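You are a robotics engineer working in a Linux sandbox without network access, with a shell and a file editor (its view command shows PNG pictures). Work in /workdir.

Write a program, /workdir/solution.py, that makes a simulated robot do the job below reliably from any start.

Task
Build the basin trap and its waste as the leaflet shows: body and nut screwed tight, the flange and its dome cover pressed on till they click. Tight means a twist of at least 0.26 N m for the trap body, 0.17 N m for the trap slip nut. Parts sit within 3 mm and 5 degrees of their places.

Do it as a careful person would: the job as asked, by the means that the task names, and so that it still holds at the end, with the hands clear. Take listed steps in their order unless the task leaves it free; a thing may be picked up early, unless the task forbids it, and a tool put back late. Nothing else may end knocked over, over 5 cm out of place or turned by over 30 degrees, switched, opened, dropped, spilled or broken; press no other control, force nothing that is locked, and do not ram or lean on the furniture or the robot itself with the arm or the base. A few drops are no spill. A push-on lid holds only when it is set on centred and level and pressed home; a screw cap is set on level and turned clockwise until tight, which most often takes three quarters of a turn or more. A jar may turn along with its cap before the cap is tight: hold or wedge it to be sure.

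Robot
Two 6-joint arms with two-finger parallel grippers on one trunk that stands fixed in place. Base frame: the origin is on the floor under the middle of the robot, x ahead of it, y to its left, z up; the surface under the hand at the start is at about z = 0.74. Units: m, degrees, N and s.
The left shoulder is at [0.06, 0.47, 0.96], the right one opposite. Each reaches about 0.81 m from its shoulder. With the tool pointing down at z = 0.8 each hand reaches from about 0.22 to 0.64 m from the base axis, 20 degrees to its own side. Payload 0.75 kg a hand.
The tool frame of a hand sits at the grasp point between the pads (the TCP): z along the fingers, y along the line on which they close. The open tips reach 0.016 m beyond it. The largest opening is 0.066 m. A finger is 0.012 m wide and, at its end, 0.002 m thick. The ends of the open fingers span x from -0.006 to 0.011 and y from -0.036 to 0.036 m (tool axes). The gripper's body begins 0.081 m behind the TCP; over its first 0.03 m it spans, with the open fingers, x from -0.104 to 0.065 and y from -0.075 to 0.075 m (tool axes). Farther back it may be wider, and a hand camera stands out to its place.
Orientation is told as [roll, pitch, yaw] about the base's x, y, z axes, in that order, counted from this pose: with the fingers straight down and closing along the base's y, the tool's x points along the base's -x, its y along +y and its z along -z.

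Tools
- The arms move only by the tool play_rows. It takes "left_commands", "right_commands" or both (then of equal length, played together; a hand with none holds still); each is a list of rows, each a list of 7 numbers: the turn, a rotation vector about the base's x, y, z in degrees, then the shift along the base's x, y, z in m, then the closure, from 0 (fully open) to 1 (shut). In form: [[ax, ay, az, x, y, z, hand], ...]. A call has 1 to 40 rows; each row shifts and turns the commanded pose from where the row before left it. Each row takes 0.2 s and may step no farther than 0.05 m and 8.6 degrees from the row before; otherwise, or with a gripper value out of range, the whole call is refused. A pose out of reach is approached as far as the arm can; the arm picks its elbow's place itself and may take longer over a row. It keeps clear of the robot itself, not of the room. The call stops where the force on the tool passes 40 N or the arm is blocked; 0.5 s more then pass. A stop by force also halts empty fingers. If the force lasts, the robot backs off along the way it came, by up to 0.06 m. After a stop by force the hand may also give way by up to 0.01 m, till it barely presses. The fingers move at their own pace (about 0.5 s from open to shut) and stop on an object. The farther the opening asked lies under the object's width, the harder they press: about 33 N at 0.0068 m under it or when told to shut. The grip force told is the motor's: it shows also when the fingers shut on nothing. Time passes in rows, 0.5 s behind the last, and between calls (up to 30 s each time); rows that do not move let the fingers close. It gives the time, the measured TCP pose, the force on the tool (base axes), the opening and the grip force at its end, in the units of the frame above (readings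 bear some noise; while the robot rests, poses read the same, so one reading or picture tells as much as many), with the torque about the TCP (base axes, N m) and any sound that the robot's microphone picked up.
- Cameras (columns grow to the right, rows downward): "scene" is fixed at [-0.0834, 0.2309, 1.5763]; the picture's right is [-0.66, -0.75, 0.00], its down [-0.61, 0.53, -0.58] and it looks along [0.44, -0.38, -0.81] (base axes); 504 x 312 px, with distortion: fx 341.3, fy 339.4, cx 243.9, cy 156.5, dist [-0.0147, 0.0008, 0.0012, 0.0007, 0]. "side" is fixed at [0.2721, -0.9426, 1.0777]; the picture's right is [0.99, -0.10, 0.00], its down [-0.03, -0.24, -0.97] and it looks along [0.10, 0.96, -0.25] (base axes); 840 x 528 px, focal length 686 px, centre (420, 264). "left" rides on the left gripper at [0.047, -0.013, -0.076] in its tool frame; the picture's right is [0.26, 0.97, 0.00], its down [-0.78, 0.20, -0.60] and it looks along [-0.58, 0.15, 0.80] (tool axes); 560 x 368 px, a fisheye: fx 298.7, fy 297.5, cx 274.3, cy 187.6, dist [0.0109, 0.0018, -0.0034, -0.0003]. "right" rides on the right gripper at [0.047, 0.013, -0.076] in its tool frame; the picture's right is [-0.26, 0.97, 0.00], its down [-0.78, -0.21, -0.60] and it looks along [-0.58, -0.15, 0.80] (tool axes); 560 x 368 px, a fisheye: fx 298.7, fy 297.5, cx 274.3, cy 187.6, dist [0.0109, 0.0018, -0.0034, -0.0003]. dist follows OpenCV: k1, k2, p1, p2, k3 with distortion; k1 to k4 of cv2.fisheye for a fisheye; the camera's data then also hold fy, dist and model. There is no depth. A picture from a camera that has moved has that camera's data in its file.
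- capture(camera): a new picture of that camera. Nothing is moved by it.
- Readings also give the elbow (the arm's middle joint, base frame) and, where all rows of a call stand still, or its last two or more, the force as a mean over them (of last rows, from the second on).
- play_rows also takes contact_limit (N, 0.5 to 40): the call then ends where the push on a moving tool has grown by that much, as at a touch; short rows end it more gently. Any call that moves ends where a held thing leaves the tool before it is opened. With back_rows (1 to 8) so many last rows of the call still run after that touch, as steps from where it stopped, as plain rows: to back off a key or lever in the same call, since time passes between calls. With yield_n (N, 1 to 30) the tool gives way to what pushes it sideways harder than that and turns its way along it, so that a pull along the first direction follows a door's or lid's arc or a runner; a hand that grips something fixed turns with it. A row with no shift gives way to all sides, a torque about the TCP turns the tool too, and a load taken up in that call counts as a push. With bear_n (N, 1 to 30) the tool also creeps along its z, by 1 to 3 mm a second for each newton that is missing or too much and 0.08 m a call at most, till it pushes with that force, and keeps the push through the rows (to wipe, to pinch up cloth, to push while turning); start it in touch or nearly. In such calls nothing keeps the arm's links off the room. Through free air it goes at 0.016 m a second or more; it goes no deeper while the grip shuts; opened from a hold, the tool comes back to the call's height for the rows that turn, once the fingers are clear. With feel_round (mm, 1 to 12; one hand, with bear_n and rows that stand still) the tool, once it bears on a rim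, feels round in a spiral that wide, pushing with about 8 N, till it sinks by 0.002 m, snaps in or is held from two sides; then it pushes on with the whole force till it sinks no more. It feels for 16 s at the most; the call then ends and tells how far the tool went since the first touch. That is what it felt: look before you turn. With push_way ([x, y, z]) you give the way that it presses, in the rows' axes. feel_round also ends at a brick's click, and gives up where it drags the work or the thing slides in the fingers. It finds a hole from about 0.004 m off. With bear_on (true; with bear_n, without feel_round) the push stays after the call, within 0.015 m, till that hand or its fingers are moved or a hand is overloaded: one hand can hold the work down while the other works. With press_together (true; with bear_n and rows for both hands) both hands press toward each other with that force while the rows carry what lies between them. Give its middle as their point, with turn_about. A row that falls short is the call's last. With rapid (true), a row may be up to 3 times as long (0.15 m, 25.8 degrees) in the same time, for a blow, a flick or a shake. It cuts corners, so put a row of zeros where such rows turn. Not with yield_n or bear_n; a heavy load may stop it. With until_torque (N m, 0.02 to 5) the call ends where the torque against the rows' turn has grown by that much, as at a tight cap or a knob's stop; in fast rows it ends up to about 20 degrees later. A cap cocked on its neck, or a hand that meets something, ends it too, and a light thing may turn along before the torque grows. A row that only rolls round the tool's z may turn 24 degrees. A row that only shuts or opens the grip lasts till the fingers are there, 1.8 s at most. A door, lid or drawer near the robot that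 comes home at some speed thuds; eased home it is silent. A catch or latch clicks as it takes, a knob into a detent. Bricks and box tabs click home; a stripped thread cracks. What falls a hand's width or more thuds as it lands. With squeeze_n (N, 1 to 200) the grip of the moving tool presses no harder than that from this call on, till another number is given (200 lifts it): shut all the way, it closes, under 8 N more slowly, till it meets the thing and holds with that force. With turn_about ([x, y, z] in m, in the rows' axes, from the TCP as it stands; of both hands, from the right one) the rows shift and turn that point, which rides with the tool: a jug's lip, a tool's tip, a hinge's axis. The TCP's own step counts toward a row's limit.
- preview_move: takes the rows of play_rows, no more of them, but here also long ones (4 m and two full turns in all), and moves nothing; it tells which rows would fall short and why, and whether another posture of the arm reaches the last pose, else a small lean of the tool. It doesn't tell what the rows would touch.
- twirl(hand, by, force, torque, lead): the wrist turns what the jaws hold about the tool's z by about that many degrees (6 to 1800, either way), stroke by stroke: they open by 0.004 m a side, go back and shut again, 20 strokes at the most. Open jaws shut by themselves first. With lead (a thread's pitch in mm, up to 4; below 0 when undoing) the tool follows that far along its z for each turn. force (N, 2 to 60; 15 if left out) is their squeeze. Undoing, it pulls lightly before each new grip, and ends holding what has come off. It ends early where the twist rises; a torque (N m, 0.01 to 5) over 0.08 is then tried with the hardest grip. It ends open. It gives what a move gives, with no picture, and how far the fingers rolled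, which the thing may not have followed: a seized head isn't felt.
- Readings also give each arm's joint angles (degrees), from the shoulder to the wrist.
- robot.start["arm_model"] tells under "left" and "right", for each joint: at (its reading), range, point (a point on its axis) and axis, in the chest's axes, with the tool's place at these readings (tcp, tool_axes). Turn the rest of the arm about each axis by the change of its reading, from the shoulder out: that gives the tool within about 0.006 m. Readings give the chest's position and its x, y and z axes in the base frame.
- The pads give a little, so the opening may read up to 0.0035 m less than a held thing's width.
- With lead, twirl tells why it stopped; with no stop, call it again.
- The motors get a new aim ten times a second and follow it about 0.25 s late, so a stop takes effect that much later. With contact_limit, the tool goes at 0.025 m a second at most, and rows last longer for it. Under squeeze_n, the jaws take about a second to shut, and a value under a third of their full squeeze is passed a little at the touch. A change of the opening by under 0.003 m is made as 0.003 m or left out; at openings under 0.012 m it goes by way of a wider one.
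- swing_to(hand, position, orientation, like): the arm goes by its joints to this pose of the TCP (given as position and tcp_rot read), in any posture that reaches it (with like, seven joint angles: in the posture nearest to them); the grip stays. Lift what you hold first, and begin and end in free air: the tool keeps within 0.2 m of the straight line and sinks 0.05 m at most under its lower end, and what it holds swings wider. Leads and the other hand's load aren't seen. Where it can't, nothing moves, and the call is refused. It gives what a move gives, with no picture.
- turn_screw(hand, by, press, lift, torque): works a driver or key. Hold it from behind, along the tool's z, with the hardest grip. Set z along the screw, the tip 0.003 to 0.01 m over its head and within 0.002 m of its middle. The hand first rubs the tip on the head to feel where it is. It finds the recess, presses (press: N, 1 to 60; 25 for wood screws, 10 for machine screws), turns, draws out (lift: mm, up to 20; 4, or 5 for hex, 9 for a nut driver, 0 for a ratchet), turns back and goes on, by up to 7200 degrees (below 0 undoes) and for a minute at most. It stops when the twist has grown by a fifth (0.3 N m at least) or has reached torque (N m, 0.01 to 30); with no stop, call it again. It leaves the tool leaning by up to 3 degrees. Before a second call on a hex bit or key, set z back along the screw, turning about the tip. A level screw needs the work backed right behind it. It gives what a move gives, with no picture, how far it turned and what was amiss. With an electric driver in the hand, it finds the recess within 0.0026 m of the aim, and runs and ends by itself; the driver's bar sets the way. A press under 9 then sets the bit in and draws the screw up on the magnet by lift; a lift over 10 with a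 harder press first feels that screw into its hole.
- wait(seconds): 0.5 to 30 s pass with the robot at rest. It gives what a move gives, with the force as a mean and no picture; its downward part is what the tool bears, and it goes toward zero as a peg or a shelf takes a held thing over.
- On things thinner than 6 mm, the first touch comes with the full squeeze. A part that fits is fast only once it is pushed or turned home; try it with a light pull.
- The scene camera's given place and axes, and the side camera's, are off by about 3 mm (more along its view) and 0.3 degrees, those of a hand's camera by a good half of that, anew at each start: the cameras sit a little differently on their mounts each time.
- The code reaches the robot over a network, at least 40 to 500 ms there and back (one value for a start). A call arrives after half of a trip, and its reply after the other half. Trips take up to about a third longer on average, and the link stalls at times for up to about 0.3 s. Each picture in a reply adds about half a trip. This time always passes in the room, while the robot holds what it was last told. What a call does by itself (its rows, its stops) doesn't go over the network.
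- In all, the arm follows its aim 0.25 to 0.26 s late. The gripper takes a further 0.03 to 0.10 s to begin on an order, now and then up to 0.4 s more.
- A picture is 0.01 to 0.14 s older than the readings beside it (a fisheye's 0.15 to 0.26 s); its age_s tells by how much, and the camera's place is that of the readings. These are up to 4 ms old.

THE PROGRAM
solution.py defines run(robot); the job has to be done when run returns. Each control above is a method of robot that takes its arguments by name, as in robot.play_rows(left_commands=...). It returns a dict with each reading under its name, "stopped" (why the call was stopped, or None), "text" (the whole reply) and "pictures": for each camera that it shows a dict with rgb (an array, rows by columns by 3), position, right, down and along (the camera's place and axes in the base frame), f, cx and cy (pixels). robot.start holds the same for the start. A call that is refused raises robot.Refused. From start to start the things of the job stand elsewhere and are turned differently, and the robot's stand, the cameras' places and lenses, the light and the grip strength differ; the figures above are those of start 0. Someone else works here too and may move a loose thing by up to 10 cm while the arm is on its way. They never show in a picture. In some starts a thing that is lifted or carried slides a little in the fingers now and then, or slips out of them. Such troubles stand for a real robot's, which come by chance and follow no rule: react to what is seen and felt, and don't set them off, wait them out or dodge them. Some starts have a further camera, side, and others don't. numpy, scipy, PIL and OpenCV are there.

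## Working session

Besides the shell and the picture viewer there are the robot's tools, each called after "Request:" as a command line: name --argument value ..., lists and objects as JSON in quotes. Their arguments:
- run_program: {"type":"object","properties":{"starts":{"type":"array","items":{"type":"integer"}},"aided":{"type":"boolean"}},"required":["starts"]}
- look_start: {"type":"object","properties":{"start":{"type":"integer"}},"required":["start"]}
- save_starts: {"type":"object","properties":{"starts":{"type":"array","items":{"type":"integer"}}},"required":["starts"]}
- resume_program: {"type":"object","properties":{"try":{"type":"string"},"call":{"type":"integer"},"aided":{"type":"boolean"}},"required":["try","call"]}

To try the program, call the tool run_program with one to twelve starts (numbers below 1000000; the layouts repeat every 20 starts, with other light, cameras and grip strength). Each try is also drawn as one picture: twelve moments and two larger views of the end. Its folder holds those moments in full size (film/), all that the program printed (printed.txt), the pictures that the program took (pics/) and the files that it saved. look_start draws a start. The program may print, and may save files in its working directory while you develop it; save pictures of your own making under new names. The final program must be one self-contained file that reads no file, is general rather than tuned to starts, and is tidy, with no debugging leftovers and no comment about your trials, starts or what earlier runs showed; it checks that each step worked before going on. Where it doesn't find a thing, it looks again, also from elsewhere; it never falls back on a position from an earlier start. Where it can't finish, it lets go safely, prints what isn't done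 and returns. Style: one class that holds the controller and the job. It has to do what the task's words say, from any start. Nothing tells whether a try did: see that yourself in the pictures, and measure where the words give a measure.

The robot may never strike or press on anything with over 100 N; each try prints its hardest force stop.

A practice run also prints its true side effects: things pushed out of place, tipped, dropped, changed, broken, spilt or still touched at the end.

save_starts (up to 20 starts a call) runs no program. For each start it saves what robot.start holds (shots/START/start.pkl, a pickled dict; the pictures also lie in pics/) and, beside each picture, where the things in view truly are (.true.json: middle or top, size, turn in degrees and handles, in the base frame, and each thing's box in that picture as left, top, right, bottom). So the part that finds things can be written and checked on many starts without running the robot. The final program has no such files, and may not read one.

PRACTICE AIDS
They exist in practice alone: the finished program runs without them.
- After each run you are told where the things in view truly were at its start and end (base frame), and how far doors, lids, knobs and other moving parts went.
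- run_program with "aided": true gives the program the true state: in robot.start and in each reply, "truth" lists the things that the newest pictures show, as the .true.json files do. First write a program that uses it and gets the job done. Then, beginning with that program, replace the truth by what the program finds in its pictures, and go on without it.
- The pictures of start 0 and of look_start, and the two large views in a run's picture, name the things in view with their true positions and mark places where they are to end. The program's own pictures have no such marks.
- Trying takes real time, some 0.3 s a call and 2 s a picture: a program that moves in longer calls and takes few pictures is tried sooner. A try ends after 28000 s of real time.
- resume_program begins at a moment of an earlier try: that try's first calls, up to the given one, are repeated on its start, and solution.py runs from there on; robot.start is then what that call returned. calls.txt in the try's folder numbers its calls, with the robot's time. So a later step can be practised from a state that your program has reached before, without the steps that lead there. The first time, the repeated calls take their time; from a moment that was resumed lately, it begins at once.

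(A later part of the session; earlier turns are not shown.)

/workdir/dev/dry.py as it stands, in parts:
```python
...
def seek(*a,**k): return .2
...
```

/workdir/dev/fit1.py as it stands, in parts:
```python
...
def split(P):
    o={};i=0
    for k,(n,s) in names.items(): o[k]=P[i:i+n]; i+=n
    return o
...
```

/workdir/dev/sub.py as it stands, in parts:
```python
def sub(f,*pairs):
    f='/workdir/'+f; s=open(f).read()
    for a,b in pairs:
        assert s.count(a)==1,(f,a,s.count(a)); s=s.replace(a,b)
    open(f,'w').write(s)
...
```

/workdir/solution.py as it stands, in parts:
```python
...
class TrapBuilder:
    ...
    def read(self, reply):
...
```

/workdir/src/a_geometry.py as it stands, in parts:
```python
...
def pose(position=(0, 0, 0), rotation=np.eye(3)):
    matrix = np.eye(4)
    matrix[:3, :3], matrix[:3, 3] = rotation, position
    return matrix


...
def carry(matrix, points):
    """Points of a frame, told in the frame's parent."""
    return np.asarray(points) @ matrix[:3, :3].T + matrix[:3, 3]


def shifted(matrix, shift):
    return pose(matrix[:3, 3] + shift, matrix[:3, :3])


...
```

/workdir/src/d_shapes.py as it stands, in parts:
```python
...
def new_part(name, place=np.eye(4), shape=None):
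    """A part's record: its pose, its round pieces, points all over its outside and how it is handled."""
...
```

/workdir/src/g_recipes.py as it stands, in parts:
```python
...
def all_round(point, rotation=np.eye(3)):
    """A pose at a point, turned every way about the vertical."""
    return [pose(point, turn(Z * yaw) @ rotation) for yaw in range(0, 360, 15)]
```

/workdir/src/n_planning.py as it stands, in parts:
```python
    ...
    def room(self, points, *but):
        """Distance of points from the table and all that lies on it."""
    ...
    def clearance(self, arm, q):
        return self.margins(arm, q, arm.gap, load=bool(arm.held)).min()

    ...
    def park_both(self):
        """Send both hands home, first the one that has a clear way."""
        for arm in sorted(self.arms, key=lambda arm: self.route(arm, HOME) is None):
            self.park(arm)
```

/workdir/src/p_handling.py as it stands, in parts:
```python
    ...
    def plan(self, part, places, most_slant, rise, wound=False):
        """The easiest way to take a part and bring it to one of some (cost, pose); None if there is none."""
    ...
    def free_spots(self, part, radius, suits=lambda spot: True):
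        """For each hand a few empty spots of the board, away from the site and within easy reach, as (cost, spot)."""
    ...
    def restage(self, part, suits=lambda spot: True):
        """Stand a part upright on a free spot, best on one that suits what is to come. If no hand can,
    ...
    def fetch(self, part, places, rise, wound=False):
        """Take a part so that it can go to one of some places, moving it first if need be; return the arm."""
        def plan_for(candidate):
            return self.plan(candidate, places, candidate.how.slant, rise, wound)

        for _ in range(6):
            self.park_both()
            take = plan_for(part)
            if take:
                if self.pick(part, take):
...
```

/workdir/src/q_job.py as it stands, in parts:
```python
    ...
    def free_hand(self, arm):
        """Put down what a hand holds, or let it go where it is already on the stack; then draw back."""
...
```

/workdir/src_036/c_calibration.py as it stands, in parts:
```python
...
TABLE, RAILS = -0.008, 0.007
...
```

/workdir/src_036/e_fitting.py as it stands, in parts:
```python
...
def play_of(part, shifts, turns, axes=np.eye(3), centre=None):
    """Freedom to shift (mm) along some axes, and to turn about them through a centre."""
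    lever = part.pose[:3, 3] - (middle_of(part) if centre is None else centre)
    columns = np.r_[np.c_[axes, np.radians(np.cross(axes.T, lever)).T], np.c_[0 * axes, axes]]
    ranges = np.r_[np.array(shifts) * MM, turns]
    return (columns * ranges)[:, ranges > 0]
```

```bash
cd /workdir && sed -n '174p;209p' src/f_finding.py; sed -n 165,215p src/f_finding.py | head -5; cat > dev/lint.py <<'E'
import ast,re,builtins,sys
src=open('/workdir/solution.py').read(); t=ast.parse(src)
words=re.findall(r'[A-Za-z_]\w*',src)
from collections import Counter
c=Counter(words)
for n in ast.walk(t):
    if isinstance(n,(ast.FunctionDef,ast.ClassDef)) and c[n.name]<2: print('unused def',n.name)
    if isinstance(n,ast.Name) and isinstance(n.ctx,ast.Store) and c[n.id]<2: print('unused name',n.id)
    if isinstance(n,(ast.Import,ast.ImportFrom)):
        for a in n.names:
            if c[a.asname or a.name]<2: print('unused import',a.name)
    if isinstance(n,ast.FunctionDef):
        loads={m.id for m in ast.walk(n) if isinstance(m,ast.Name) and isinstance(m.ctx,ast.Load)}
        for a in n.args.args:
            if a.arg not in loads and a.arg!='self': print('unused arg',n.name,a.arg)
        for m in ast.walk(n):
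            if isinstance(m,ast.Name) and isinstance(m.ctx,ast.Store) and m.id not in loads and m.id!='_': print('unused local',n.name,m.id)
defined={n.id for n in ast.walk(t) if isinstance(n,ast.Name) and isinstance(n.ctx,ast.Store)}|{n.name for n in ast.walk(t) if isinstance(n,(ast.FunctionDef,ast.ClassDef,ast.ExceptHandler))}|{n.arg for n in ast.walk(t) if isinstance(n,ast.arg)}|{a.asname or a.name for n in ast.walk(t) if isinstance(n,(ast.Import,ast.ImportFrom)) for a in n.names}
print('undefined',{n.id for n in ast.walk(t) if isinstance(n,ast.Name)}-defined-set(dir(builtins)))
meths={n.name for n in ast.walk(t) if isinstance(n,ast.FunctionDef)}|{n.attr for n in ast.walk(t) if isinstance(n,ast.Attribute) and isinstance(n.ctx,ast.Store)}
print('unknown self.',{n.attr for n in ast.walk(t) if isinstance(n,ast.Attribute) and isinstance(n.value,ast.Name) and n.value.id=='self'}-meths)
print('long',[i+1 for i,l in enumerate(src.split('\n')) if len(l)>120])
E
python dev/lint.py
```

```text
    options = [(out < 0.004, level, 0), (out < 0 and part.height < 0.01, level, RAILS), (out > radius - 0.006, level, TABLE),
        trials.append((seek(body, shots, others, play_of(body, [1, 1, 3], [0, 0, 9]), 14) + 0.01 * (yaw == 0), body.pose))

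def rests(part):
    """How a nearly upright part may rest where it is: level on the board, the rails or the table,
    or leaning over the board's edge."""
    middle, radius = middle_of(part) * [1, 1, 0], part.pieces[0].tubes[0, 1]
unused def run
unused def __init__
undefined set()
unknown self. set()
long [350, 351, 799, 834, 1624, 1678, 1990]
```

```bash
cd /workdir && sed -n '172,177p;206,211p' src/f_finding.py; sed -n '24,25p' src/d_shapes.py; sed -n '119,123p;174,178p' src/p_handling.py; sed -n '308,312p' src/q_job.py
```

```text
    foot_out = out - part.height / 8
    lean = np.degrees(np.arcsin(-TABLE / (radius + np.clip(foot_out, 0, radius))))
    options = [(out < 0.004, level, 0), (out < 0 and part.height < 0.01, level, RAILS), (out > radius - 0.006, level, TABLE),
               (-0.006 < foot_out < radius + 0.006, turn(np.cross(Z, outward) * lean) @ level, TABLE)]
    return [shifted(rested(part, rotation), middle + Z * height) for possible, rotation, height in options if possible]

    start, trials = body.pose, []
    for yaw in range(0, 360, 15):
        body.pose = start @ pose(rotation=turn(Z * yaw))
        trials.append((seek(body, shots, others, play_of(body, [1, 1, 3], [0, 0, 9]), 14) + 0.01 * (yaw == 0), body.pose))
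    body.pose = pose(start[:3, 3], max(trials, key=lambda trial: trial[0])[1][:3, :3])

                     [(28.4, 45.9), (16, 46), (13.7, 43.2), (29, 43.2), (13.7, 18), (20.2, 18.3), (18.8, 0), (16.3, 0)])],
    "basket": [lathe([(0, 13, 0, 2), (11.6, 13, 2, 14), (0, 5.8, 2, 38)], [(13, 0.6), (13, 14), (11.6, 14), (5.5, 38.1)])],
    def upright_places(self, part, *suits):
        radius = np.linalg.norm(part.skin[:, :2], axis=1).max()
        return [(cost, place) for cost, spot in self.free_spots(part, min(radius, 0.04), *suits)
                for place in all_round(spot) if self.room(carry(shifted(place, Z * 0.01), part.skin), part).min() > 0.007]

                if self.pick(part, take):
                    return take.arm
            elif not (self.restage(part, lambda spot: plan_for(new_part(part.name, pose(spot)))) or self.make_room(part)):
                break
        raise Setback("found no way to take the %s" % part.name)
    def free_hands(self):
        """Empty both hands and send them home, first the one that only looks on."""
        for arm in sorted(self.arms, key=lambda arm: (bool(arm.held) or arm is self.lifter, -self.clearance(arm, arm.q))):
            self.free_hand(arm)
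```

```bash
cd /workdir && cat > dev/e1.py <<'E'
exec(open('/workdir/dev/sub.py').read())
sub('src/f_finding.py',
('''    options = [(out < 0.004, level, 0), (out < 0 and part.height < 0.01, level, RAILS), (out > radius - 0.006, level, TABLE),
''','''    options = [(out < 0.004, level, 0), (out < 0 and part.height < 0.01, level, RAILS),
               (out > radius - 0.006, level, TABLE),
'''),
('''        trials.append((seek(body, shots, others, play_of(body, [1, 1, 3], [0, 0, 9]), 14) + 0.01 * (yaw == 0), body.pose))
''','''        score = seek(body, shots, others, play_of(body, [1, 1, 3], [0, 0, 9]), 14)
        trials.append((score + 0.01 * (yaw == 0), body.pose))
'''))
sub('src/d_shapes.py',
('''[(28.4, 45.9), (16, 46), (13.7, 43.2), (29, 43.2), (13.7, 18), (20.2, 18.3), (18.8, 0), (16.3, 0)])],''','''[(28.4, 45.9), (16, 46), (13.7, 43.2), (29, 43.2), (13.7, 18), (20.2, 18.3), (18.8, 0),
                      (16.3, 0)])],'''),
('''(0, 5.8, 2, 38)], [(13, 0.6)''','''(0, 5.8, 2, 38)],
                     [(13, 0.6)'''))
sub('src/p_handling.py',
('''        return [(cost, place) for cost, spot in self.free_spots(part, min(radius, 0.04), *suits)
                for place in all_round(spot) if self.room(carry(shifted(place, Z * 0.01), part.skin), part).min() > 0.007]
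''','''        spots = self.free_spots(part, min(radius, 0.04), *suits)
        return [(cost, place) for cost, spot in spots for place in all_round(spot)
                if self.room(carry(shifted(place, Z * 0.01), part.skin), part).min() > 0.007]
'''),
('''        def plan_for(candidate):
            return self.plan(candidate, places, candidate.how.slant, rise, wound)

        for _ in range(6):
            self.park_both()
            take = plan_for(part)
''','''        def suits(spot):
            stand_in = new_part(part.name, pose(spot))
            return self.plan(stand_in, places, stand_in.how.slant, rise, wound) is not None

        for _ in range(6):
            self.park_both()
            take = self.plan(part, places, part.how.slant, rise, wound)
'''),
('''self.restage(part, lambda spot: plan_for(new_part(part.name, pose(spot))))''','''self.restage(part, suits)'''))
sub('src/q_job.py',
('''        for arm in sorted(self.arms, key=lambda arm: (bool(arm.held) or arm is self.lifter, -self.clearance(arm, arm.q))):
            self.free_hand(arm)
''','''        def lateness(arm):
            return bool(arm.held) or arm is self.lifter, -self.clearance(arm, arm.q)

        for arm in sorted(self.arms, key=lateness):
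            self.free_hand(arm)
'''))
E
python dev/e1.py && python build.py && python dev/lint.py && OMP_NUM_THREADS=1 python dev/dry.py 15 16 own; cp -r src src_043
```

```text
2036 lines
unused def run
unused def __init__
undefined set()
unknown self. set()
long []
15 L16 OK t60 reach [0.59 0.53] bowl: set nut 0 [-112. -228.] set bowl 0 [-112.  -96.] seal: body: set body 0 [  -4. -216.] pipe: washer: ring: nut: flange: basket: set basket 0 [-124.   36.] dome:
```

Request:
run_program --starts '[80,81,82,83,87,89,95,96]'

```text
start 80: the program ran to its end; ended at 1893 s after 682 calls; force stops 0; side effects: none; picture: runs/043_start80/film.png
truly, at the start (base frame, m): trap bowl middle [0.298, -0.126, 0.773], turned -74.0 degrees; large trap seal middle [0.319, 0.054, 0.757], turned -91.0 degrees; trap inlet pipe middle [0.5, -0.082, 0.8], turned 155.0 degrees; trap cone washer middle [0.386, 0.153, 0.758], turned -91.0 degrees; trap slip ring middle [0.306, 0.155, 0.756], turned -91.0 degrees; hair catcher basket middle [0.533, 0.115, 0.767], turned -171.0 degrees; trap body middle [0.484, -0.222, 0.789], turned -91.0 degrees; trap slip nut middle [0.294, -0.03, 0.76], turned -161.0 degrees; basin waste flange middle [0.452, -0.327, 0.771], turned -118.0 degrees; waste dome cover middle [0.359, -0.381, 0.747], turned -157.0 degrees; teal work board middle [0.392, -0.072, 0.753], turned -91.0 degrees; basin trap leaflet middle [0.686, -0.196, 0.873], turned -87.0 degrees
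truly, at the end (base frame, m): trap bowl middle [0.282, -0.009, 0.773], turned -104.0 degrees; large trap seal middle [0.283, -0.009, 0.786], turned -46.0 degrees; trap inlet pipe middle [0.5, -0.082, 0.8], turned 155.0 degrees; trap cone washer middle [0.386, 0.153, 0.758], turned -91.0 degrees; trap slip ring middle [0.306, 0.155, 0.756], turned -91.0 degrees; hair catcher basket middle [0.533, 0.115, 0.767], turned -171.0 degrees; trap body middle [0.49, -0.254, 0.79], turned -76.0 degrees; trap slip nut middle [0.338, -0.213, 0.76], turned -176.0 degrees; basin waste flange middle [0.452, -0.327, 0.771], turned -118.0 degrees; waste dome cover middle [0.359, -0.381, 0.747], turned -157.0 degrees
Setback: the nut has been moved
Setback: the arm was stopped: stopped in row 5 (right hand): the held thing left the tool; the commanded pose is now the measured one
Setback: the body has been moved
Setback: the body is not where it was
Setback: the body is not where it was
Setback: the body is not where it was
Setback: the body is not where it was
Setback: the body is not where it was
Setback: the body is not where it was
Setback: the body is not where it was
Setback: the body is not where it was
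Setback: the body is not where it was
Not done: body, pipe, washer, ring, nut, flange, basket, dome

start 81: the program ran to its end; ended at 1849 s after 989 calls; force stops 0; side effects: none; picture: runs/043_start81/film.png
truly, at the start (base frame, m): trap bowl middle [0.326, 0.047, 0.773], turned -19.0 degrees; large trap seal middle [0.369, 0.146, 0.757], turned -90.0 degrees; trap inlet pipe middle [0.567, 0.005, 0.8], turned -14.0 degrees; trap cone washer middle [0.434, 0.235, 0.758], turned -90.0 degrees; trap slip ring middle [0.354, 0.235, 0.756], turned -90.0 degrees; hair catcher basket middle [0.501, 0.216, 0.767], turned 50.0 degrees; trap body middle [0.491, -0.09, 0.776], turned -16.0 degrees; trap slip nut middle [0.348, -0.146, 0.76], turned 142.0 degrees; basin waste flange middle [0.477, -0.297, 0.764], turned -13.0 degrees; waste dome cover middle [0.333, -0.277, 0.752], turned -24.0 degrees; teal work board middle [0.444, 0.01, 0.753], turned -90.0 degrees; basin trap leaflet middle [0.735, 0.044, 0.873], turned -86.0 degrees
truly, at the end (base frame, m): trap bowl middle [0.331, 0.02, 0.773], turned 162.0 degrees; large trap seal middle [0.33, 0.019, 0.786], turned 28.0 degrees; trap inlet pipe middle [0.332, 0.019, 0.866], turned -31.0 degrees; trap cone washer middle [0.331, 0.019, 0.873], turned -130.0 degrees; trap slip ring middle [0.331, 0.019, 0.878], turned -125.0 degrees; hair catcher basket middle [0.331, 0.02, 0.944], turned 22.0 degrees; trap body middle [0.344, 0.019, 0.829], turned -2.0 degrees; trap slip nut middle [0.331, 0.02, 0.872], turned 152.0 degrees; basin waste flange middle [0.332, 0.019, 0.926], turned 46.0 degrees; waste dome cover middle [0.331, 0.02, 0.962], turned 122.0 degrees

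start 82: the program ran to its end; ended at 2233 s after 1061 calls; force stops 0; side effects: none; picture: runs/043_start82/film.png
truly, at the start (base frame, m): trap bowl middle [0.387, -0.065, 0.773], turned 29.0 degrees; large trap seal middle [0.294, 0.142, 0.757], turned -88.0 degrees; trap inlet pipe middle [0.499, 0.223, 0.8], turned 30.0 degrees; trap cone washer middle [0.356, 0.234, 0.758], turned -88.0 degrees; trap slip ring middle [0.276, 0.231, 0.756], turned -88.0 degrees; hair catcher basket middle [0.494, 0.125, 0.767], turned 174.0 degrees; trap body middle [0.502, -0.055, 0.774], turned 43.0 degrees; trap slip nut middle [0.382, -0.15, 0.76], turned -57.0 degrees; basin waste flange middle [0.352, -0.343, 0.763], turned 147.0 degrees; waste dome cover middle [0.402, -0.235, 0.755], turned -107.0 degrees; teal work board middle [0.374, 0.009, 0.753], turned -88.0 degrees; basin trap leaflet middle [0.707, -0.002, 0.873], turned -82.0 degrees
truly, at the end (base frame, m): trap bowl middle [0.3, 0.028, 0.773], turned 16.0 degrees; large trap seal middle [0.299, 0.028, 0.786], turned 26.0 degrees; trap inlet pipe middle [0.3, 0.028, 0.866], turned -15.0 degrees; trap cone washer middle [0.3, 0.028, 0.873], turned -143.0 degrees; trap slip ring middle [0.3, 0.028, 0.878], turned -111.0 degrees; hair catcher basket middle [0.3, 0.028, 0.944], turned 151.0 degrees; trap body middle [0.299, 0.014, 0.829], turned -91.0 degrees; trap slip nut middle [0.3, 0.028, 0.872], turned -53.0 degrees; basin waste flange middle [0.3, 0.028, 0.926], turned 119.0 degrees; waste dome cover middle [0.3, 0.028, 0.962], turned -50.0 degrees

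start 83: the program ran to its end; ended at 1923 s after 967 calls; force stops 0; side effects: none; picture: runs/043_start83/film.png
truly, at the start (base frame, m): trap bowl middle [0.341, 0.045, 0.773], turned -42.0 degrees; large trap seal middle [0.369, 0.146, 0.757], turned -90.0 degrees; trap inlet pipe middle [0.591, 0.234, 0.8], turned -78.0 degrees; trap cone washer middle [0.434, 0.235, 0.758], turned -90.0 degrees; trap slip ring middle [0.354, 0.235, 0.756], turned -90.0 degrees; hair catcher basket middle [0.541, 0.073, 0.767], turned -92.0 degrees; trap body middle [0.498, -0.111, 0.776], turned -23.0 degrees; trap slip nut middle [0.316, -0.092, 0.76], turned -13.0 degrees; basin waste flange middle [0.395, -0.176, 0.771], turned 36.0 degrees; waste dome cover middle [0.369, -0.266, 0.753], turned -75.0 degrees; teal work board middle [0.444, 0.01, 0.753], turned -90.0 degrees
truly, at the end (base frame, m): trap bowl middle [0.337, 0.04, 0.773], turned -74.0 degrees; large trap seal middle [0.337, 0.04, 0.786], turned 179.0 degrees; trap inlet pipe middle [0.337, 0.04, 0.866], turned -122.0 degrees; trap cone washer middle [0.337, 0.04, 0.873], turned -122.0 degrees; trap slip ring middle [0.337, 0.04, 0.878], turned -130.0 degrees; hair catcher basket middle [0.338, 0.041, 0.944], turned -104.0 degrees; trap body middle [0.349, 0.046, 0.829], turned 25.0 degrees; trap slip nut middle [0.337, 0.04, 0.872], turned -6.0 degrees; basin waste flange middle [0.337, 0.04, 0.926], turned 18.0 degrees; waste dome cover middle [0.338, 0.041, 0.962], turned -108.0 degrees

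start 87: the program ran to its end; ended at 1947 s after 1081 calls; force stops 0; side effects: none; picture: runs/043_start87/film.png
truly, at the start (base frame, m): trap bowl middle [0.29, 0.069, 0.773], turned 32.0 degrees; large trap seal middle [0.319, 0.184, 0.757], turned -90.0 degrees; trap inlet pipe middle [0.506, 0.128, 0.8], turned -112.0 degrees; trap cone washer middle [0.384, 0.285, 0.758], turned -90.0 degrees; trap slip ring middle [0.304, 0.285, 0.756], turned -90.0 degrees; hair catcher basket middle [0.54, 0.249, 0.767], turned 57.0 degrees; trap body middle [0.489, -0.088, 0.789], turned -90.0 degrees; trap slip nut middle [0.347, -0.02, 0.76], turned -12.0 degrees; basin waste flange middle [0.286, -0.255, 0.763], turned 76.0 degrees; waste dome cover middle [0.345, -0.127, 0.755], turned 76.0 degrees; teal work board middle [0.394, 0.06, 0.753], turned -90.0 degrees; basin trap leaflet middle [0.688, -0.001, 0.873], turned -85.0 degrees
truly, at the end (base frame, m): trap bowl middle [0.279, -0.018, 0.773], turned 21.0 degrees; large trap seal middle [0.279, -0.019, 0.786], turned 168.0 degrees; trap inlet pipe middle [0.28, -0.019, 0.866], turned -179.0 degrees; trap cone washer middle [0.28, -0.019, 0.873], turned 173.0 degrees; trap slip ring middle [0.28, -0.019, 0.878], turned 175.0 degrees; hair catcher basket middle [0.28, -0.018, 0.944], turned 26.0 degrees; trap body middle [0.291, -0.012, 0.829], turned 31.0 degrees; trap slip nut middle [0.279, -0.018, 0.872], turned -87.0 degrees; basin waste flange middle [0.28, -0.019, 0.926], turned 100.0 degrees; waste dome cover middle [0.28, -0.018, 0.962], turned 87.0 degrees
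Setback: the bowl is not where it was

start 89: the program ran to its end; ended at 1853 s after 995 calls; force stops 0; side effects: none; picture: runs/043_start89/film.png
truly, at the start (base frame, m): trap bowl middle [0.414, -0.083, 0.773], turned 151.0 degrees; large trap seal middle [0.347, 0.092, 0.757], turned -87.0 degrees; trap inlet pipe middle [0.629, 0.261, 0.755], turned 114.0 degrees; trap cone washer middle [0.406, 0.191, 0.758], turned -87.0 degrees; trap slip ring middle [0.327, 0.186, 0.756], turned -87.0 degrees; hair catcher basket middle [0.54, 0.047, 0.767], turned -60.0 degrees; trap body middle [0.502, -0.187, 0.776], turned 15.0 degrees; trap slip nut middle [0.308, -0.268, 0.76], turned -61.0 degrees; basin waste flange middle [0.56, -0.271, 0.771], turned 14.0 degrees; waste dome cover middle [0.439, -0.302, 0.755], turned -2.0 degrees; teal work board middle [0.429, -0.033, 0.753], turned -87.0 degrees; basin trap leaflet middle [0.758, -0.069, 0.873], turned -90.0 degrees
truly, at the end (base frame, m): trap bowl middle [0.313, 0.025, 0.773], turned 139.0 degrees; large trap seal middle [0.313, 0.024, 0.786], turned -85.0 degrees; trap inlet pipe middle [0.313, 0.025, 0.866], turned -93.0 degrees; trap cone washer middle [0.313, 0.025, 0.873], turned -121.0 degrees; trap slip ring middle [0.313, 0.025, 0.878], turned -136.0 degrees; hair catcher basket middle [0.314, 0.026, 0.944], turned -67.0 degrees; trap body middle [0.326, 0.029, 0.829], turned 16.0 degrees; trap slip nut middle [0.313, 0.025, 0.872], turned -166.0 degrees; basin waste flange middle [0.313, 0.025, 0.926], turned 54.0 degrees; waste dome cover middle [0.314, 0.026, 0.962], turned -35.0 degrees

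start 95: the program ran to its end; ended at 1934 s after 966 calls; force stops 0; side effects: none; picture: runs/043_start95/film.png
truly, at the start (base frame, m): trap bowl middle [0.314, -0.099, 0.773], turned -38.0 degrees; large trap seal middle [0.369, 0.045, 0.757], turned -90.0 degrees; trap inlet pipe middle [0.566, -0.146, 0.8], turned -22.0 degrees; trap cone washer middle [0.434, 0.135, 0.758], turned -90.0 degrees; trap slip ring middle [0.354, 0.135, 0.756], turned -90.0 degrees; hair catcher basket middle [0.501, 0.234, 0.759], turned -43.0 degrees; trap body middle [0.532, -0.036, 0.774], turned 133.0 degrees; trap slip nut middle [0.337, -0.205, 0.76], turned 69.0 degrees; basin waste flange middle [0.399, -0.376, 0.767], turned -25.0 degrees; waste dome cover middle [0.312, -0.286, 0.755], turned -175.0 degrees; teal work board middle [0.444, -0.09, 0.753], turned -90.0 degrees; basin trap leaflet middle [0.754, -0.054, 0.873], turned -95.0 degrees
truly, at the end (base frame, m): trap bowl middle [0.329, -0.039, 0.773], turned -68.0 degrees; large trap seal middle [0.329, -0.039, 0.786], turned -148.0 degrees; trap inlet pipe middle [0.328, -0.039, 0.866], turned 2.0 degrees; trap cone washer middle [0.328, -0.039, 0.873], turned -88.0 degrees; trap slip ring middle [0.328, -0.039, 0.878], turned -132.0 degrees; hair catcher basket middle [0.328, -0.04, 0.944], turned -44.0 degrees; trap body middle [0.316, -0.038, 0.829], turned 174.0 degrees; trap slip nut middle [0.329, -0.039, 0.872], turned 76.0 degrees; basin waste flange middle [0.328, -0.039, 0.926], turned 122.0 degrees; waste dome cover middle [0.328, -0.04, 0.962], turned 163.0 degrees
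truly, parts that move: heated towel rail switch slides from 0 (shut) to 13 (open) mm: 0 at the start, 0 to 0 on the way, 0 at the end

start 96: the program ran to its end; ended at 2472 s after 1120 calls; force stops 0; side effects: none; picture: runs/043_start96/film.png
truly, at the start (base frame, m): trap bowl middle [0.415, 0.041, 0.773], turned -122.0 degrees; large trap seal middle [0.399, 0.183, 0.757], turned -90.0 degrees; trap inlet pipe middle [0.554, 0.14, 0.8], turned -84.0 degrees; trap cone washer middle [0.464, 0.283, 0.758], turned -90.0 degrees; trap slip ring middle [0.384, 0.284, 0.756], turned -90.0 degrees; hair catcher basket middle [0.604, 0.013, 0.767], turned 180.0 degrees; trap body middle [0.567, -0.09, 0.789], turned -90.0 degrees; trap slip nut middle [0.384, -0.044, 0.76], turned 74.0 degrees; basin waste flange middle [0.596, -0.201, 0.771], turned -11.0 degrees; waste dome cover middle [0.492, -0.299, 0.747], turned -169.0 degrees; teal work board middle [0.473, 0.058, 0.753], turned -90.0 degrees
truly, at the end (base frame, m): trap bowl middle [0.369, 0.048, 0.773], turned 88.0 degrees; large trap seal middle [0.368, 0.047, 0.786], turned 59.0 degrees; trap inlet pipe middle [0.368, 0.047, 0.866], turned 61.0 degrees; trap cone washer middle [0.369, 0.048, 0.873], turned 61.0 degrees; trap slip ring middle [0.369, 0.047, 0.878], turned 56.0 degrees; hair catcher basket middle [0.368, 0.048, 0.944], turned 170.0 degrees; trap body middle [0.356, 0.053, 0.829], turned 157.0 degrees; trap slip nut middle [0.369, 0.048, 0.872], turned 60.0 degrees; basin waste flange middle [0.368, 0.047, 0.926], turned 20.0 degrees; waste dome cover middle [0.368, 0.048, 0.962], turned 174.0 degrees
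Setback: the nut is not where it was
Setback: the seal is not on the stack
```

```bash
cd /workdir && ls runs/043_start80 runs/043_start80/pics | head -20; ls runs/043_start80/pics | wc -l; grep -n "" runs/043_start80/calls.txt | sed -n '1,5p;225,300p' | cut -c1-140
```

```text
runs/043_start80:
calls.txt
film
film.png
pics
printed.txt
solution.py

runs/043_start80/pics:
000_left.json
000_left.png
000_right.json
000_right.png
000_scene.json
000_scene.png
000_side.json
000_side.png
005_left.json
005_left.png
008_left.json
454
1:1 1.8 s swing_to
2:2 3.1 s swing_to
3:3 8.2 s play_rows
4:4 8.7 s capture
5:5 15.0 s play_rows
225:225 547.8 s play_rows
226:226 549.4 s play_rows
227:227 550.8 s play_rows
228:228 552.3 s play_rows
229:229 553.2 s play_rows
230:230 554.4 s play_rows
231:231 555.3 s play_rows
232:232 557.2 s play_rows
233:233 558.5 s play_rows
234:234 563.4 s play_rows
235:235 564.4 s swing_to
236:236 569.1 s play_rows
237:237 569.4 s capture
238:238 573.8 s play_rows
239:239 574.0 s capture
240:240 579.3 s play_rows
241:241 579.6 s capture
242:242 585.5 s play_rows
243:243 585.8 s capture
244:244 592.4 s play_rows
245:245 592.6 s capture
246:246 596.4 s play_rows
247:247 596.6 s capture
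248:248 602.2 s play_rows
249:249 603.2 s swing_to
250:250 608.0 s play_rows
251:251 608.2 s capture
252:252 611.7 s play_rows
253:253 611.9 s capture
254:254 616.2 s play_rows
255:255 616.5 s capture
256:256 623.0 s play_rows
257:257 623.2 s capture
258:258 631.1 s play_rows
259:259 631.3 s capture
260:260 634.8 s play_rows
261:261 635.0 s capture
262:262 640.4 s play_rows
263:263 641.3 s swing_to
264:264 656.7 s play_rows
265:265 656.9 s capture
266:266 661.0 s play_rows
267:267 661.2 s capture
268:268 669.3 s play_rows
269:269 673.3 s play_rows
270:270 673.5 s capture
271:271 678.4 s play_rows
272:272 678.6 s capture
273:273 684.9 s play_rows
274:274 685.1 s capture
275:275 689.9 s play_rows
276:276 690.1 s capture
277:277 695.7 s play_rows
278:278 708.2 s play_rows
279:279 709.1 s play_rows
280:280 709.3 s capture
281:281 713.0 s play_rows
282:282 714.7 s play_rows
283:283 714.9 s capture
284:284 716.1 s play_rows
285:285 717.2 s play_rows
286:286 718.2 s play_rows
287:287 720.1 s play_rows
288:288 721.1 s play_rows
289:289 725.5 s play_rows
290:290 726.4 s swing_to
291:291 731.3 s play_rows
292:292 731.5 s capture
293:293 736.1 s play_rows
294:294 736.3 s capture
295:295 740.9 s play_rows
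296:296 741.1 s capture
297:297 746.0 s play_rows
298:298 746.2 s capture
299:299 752.3 s play_rows
300:300 752.5 s capture
```

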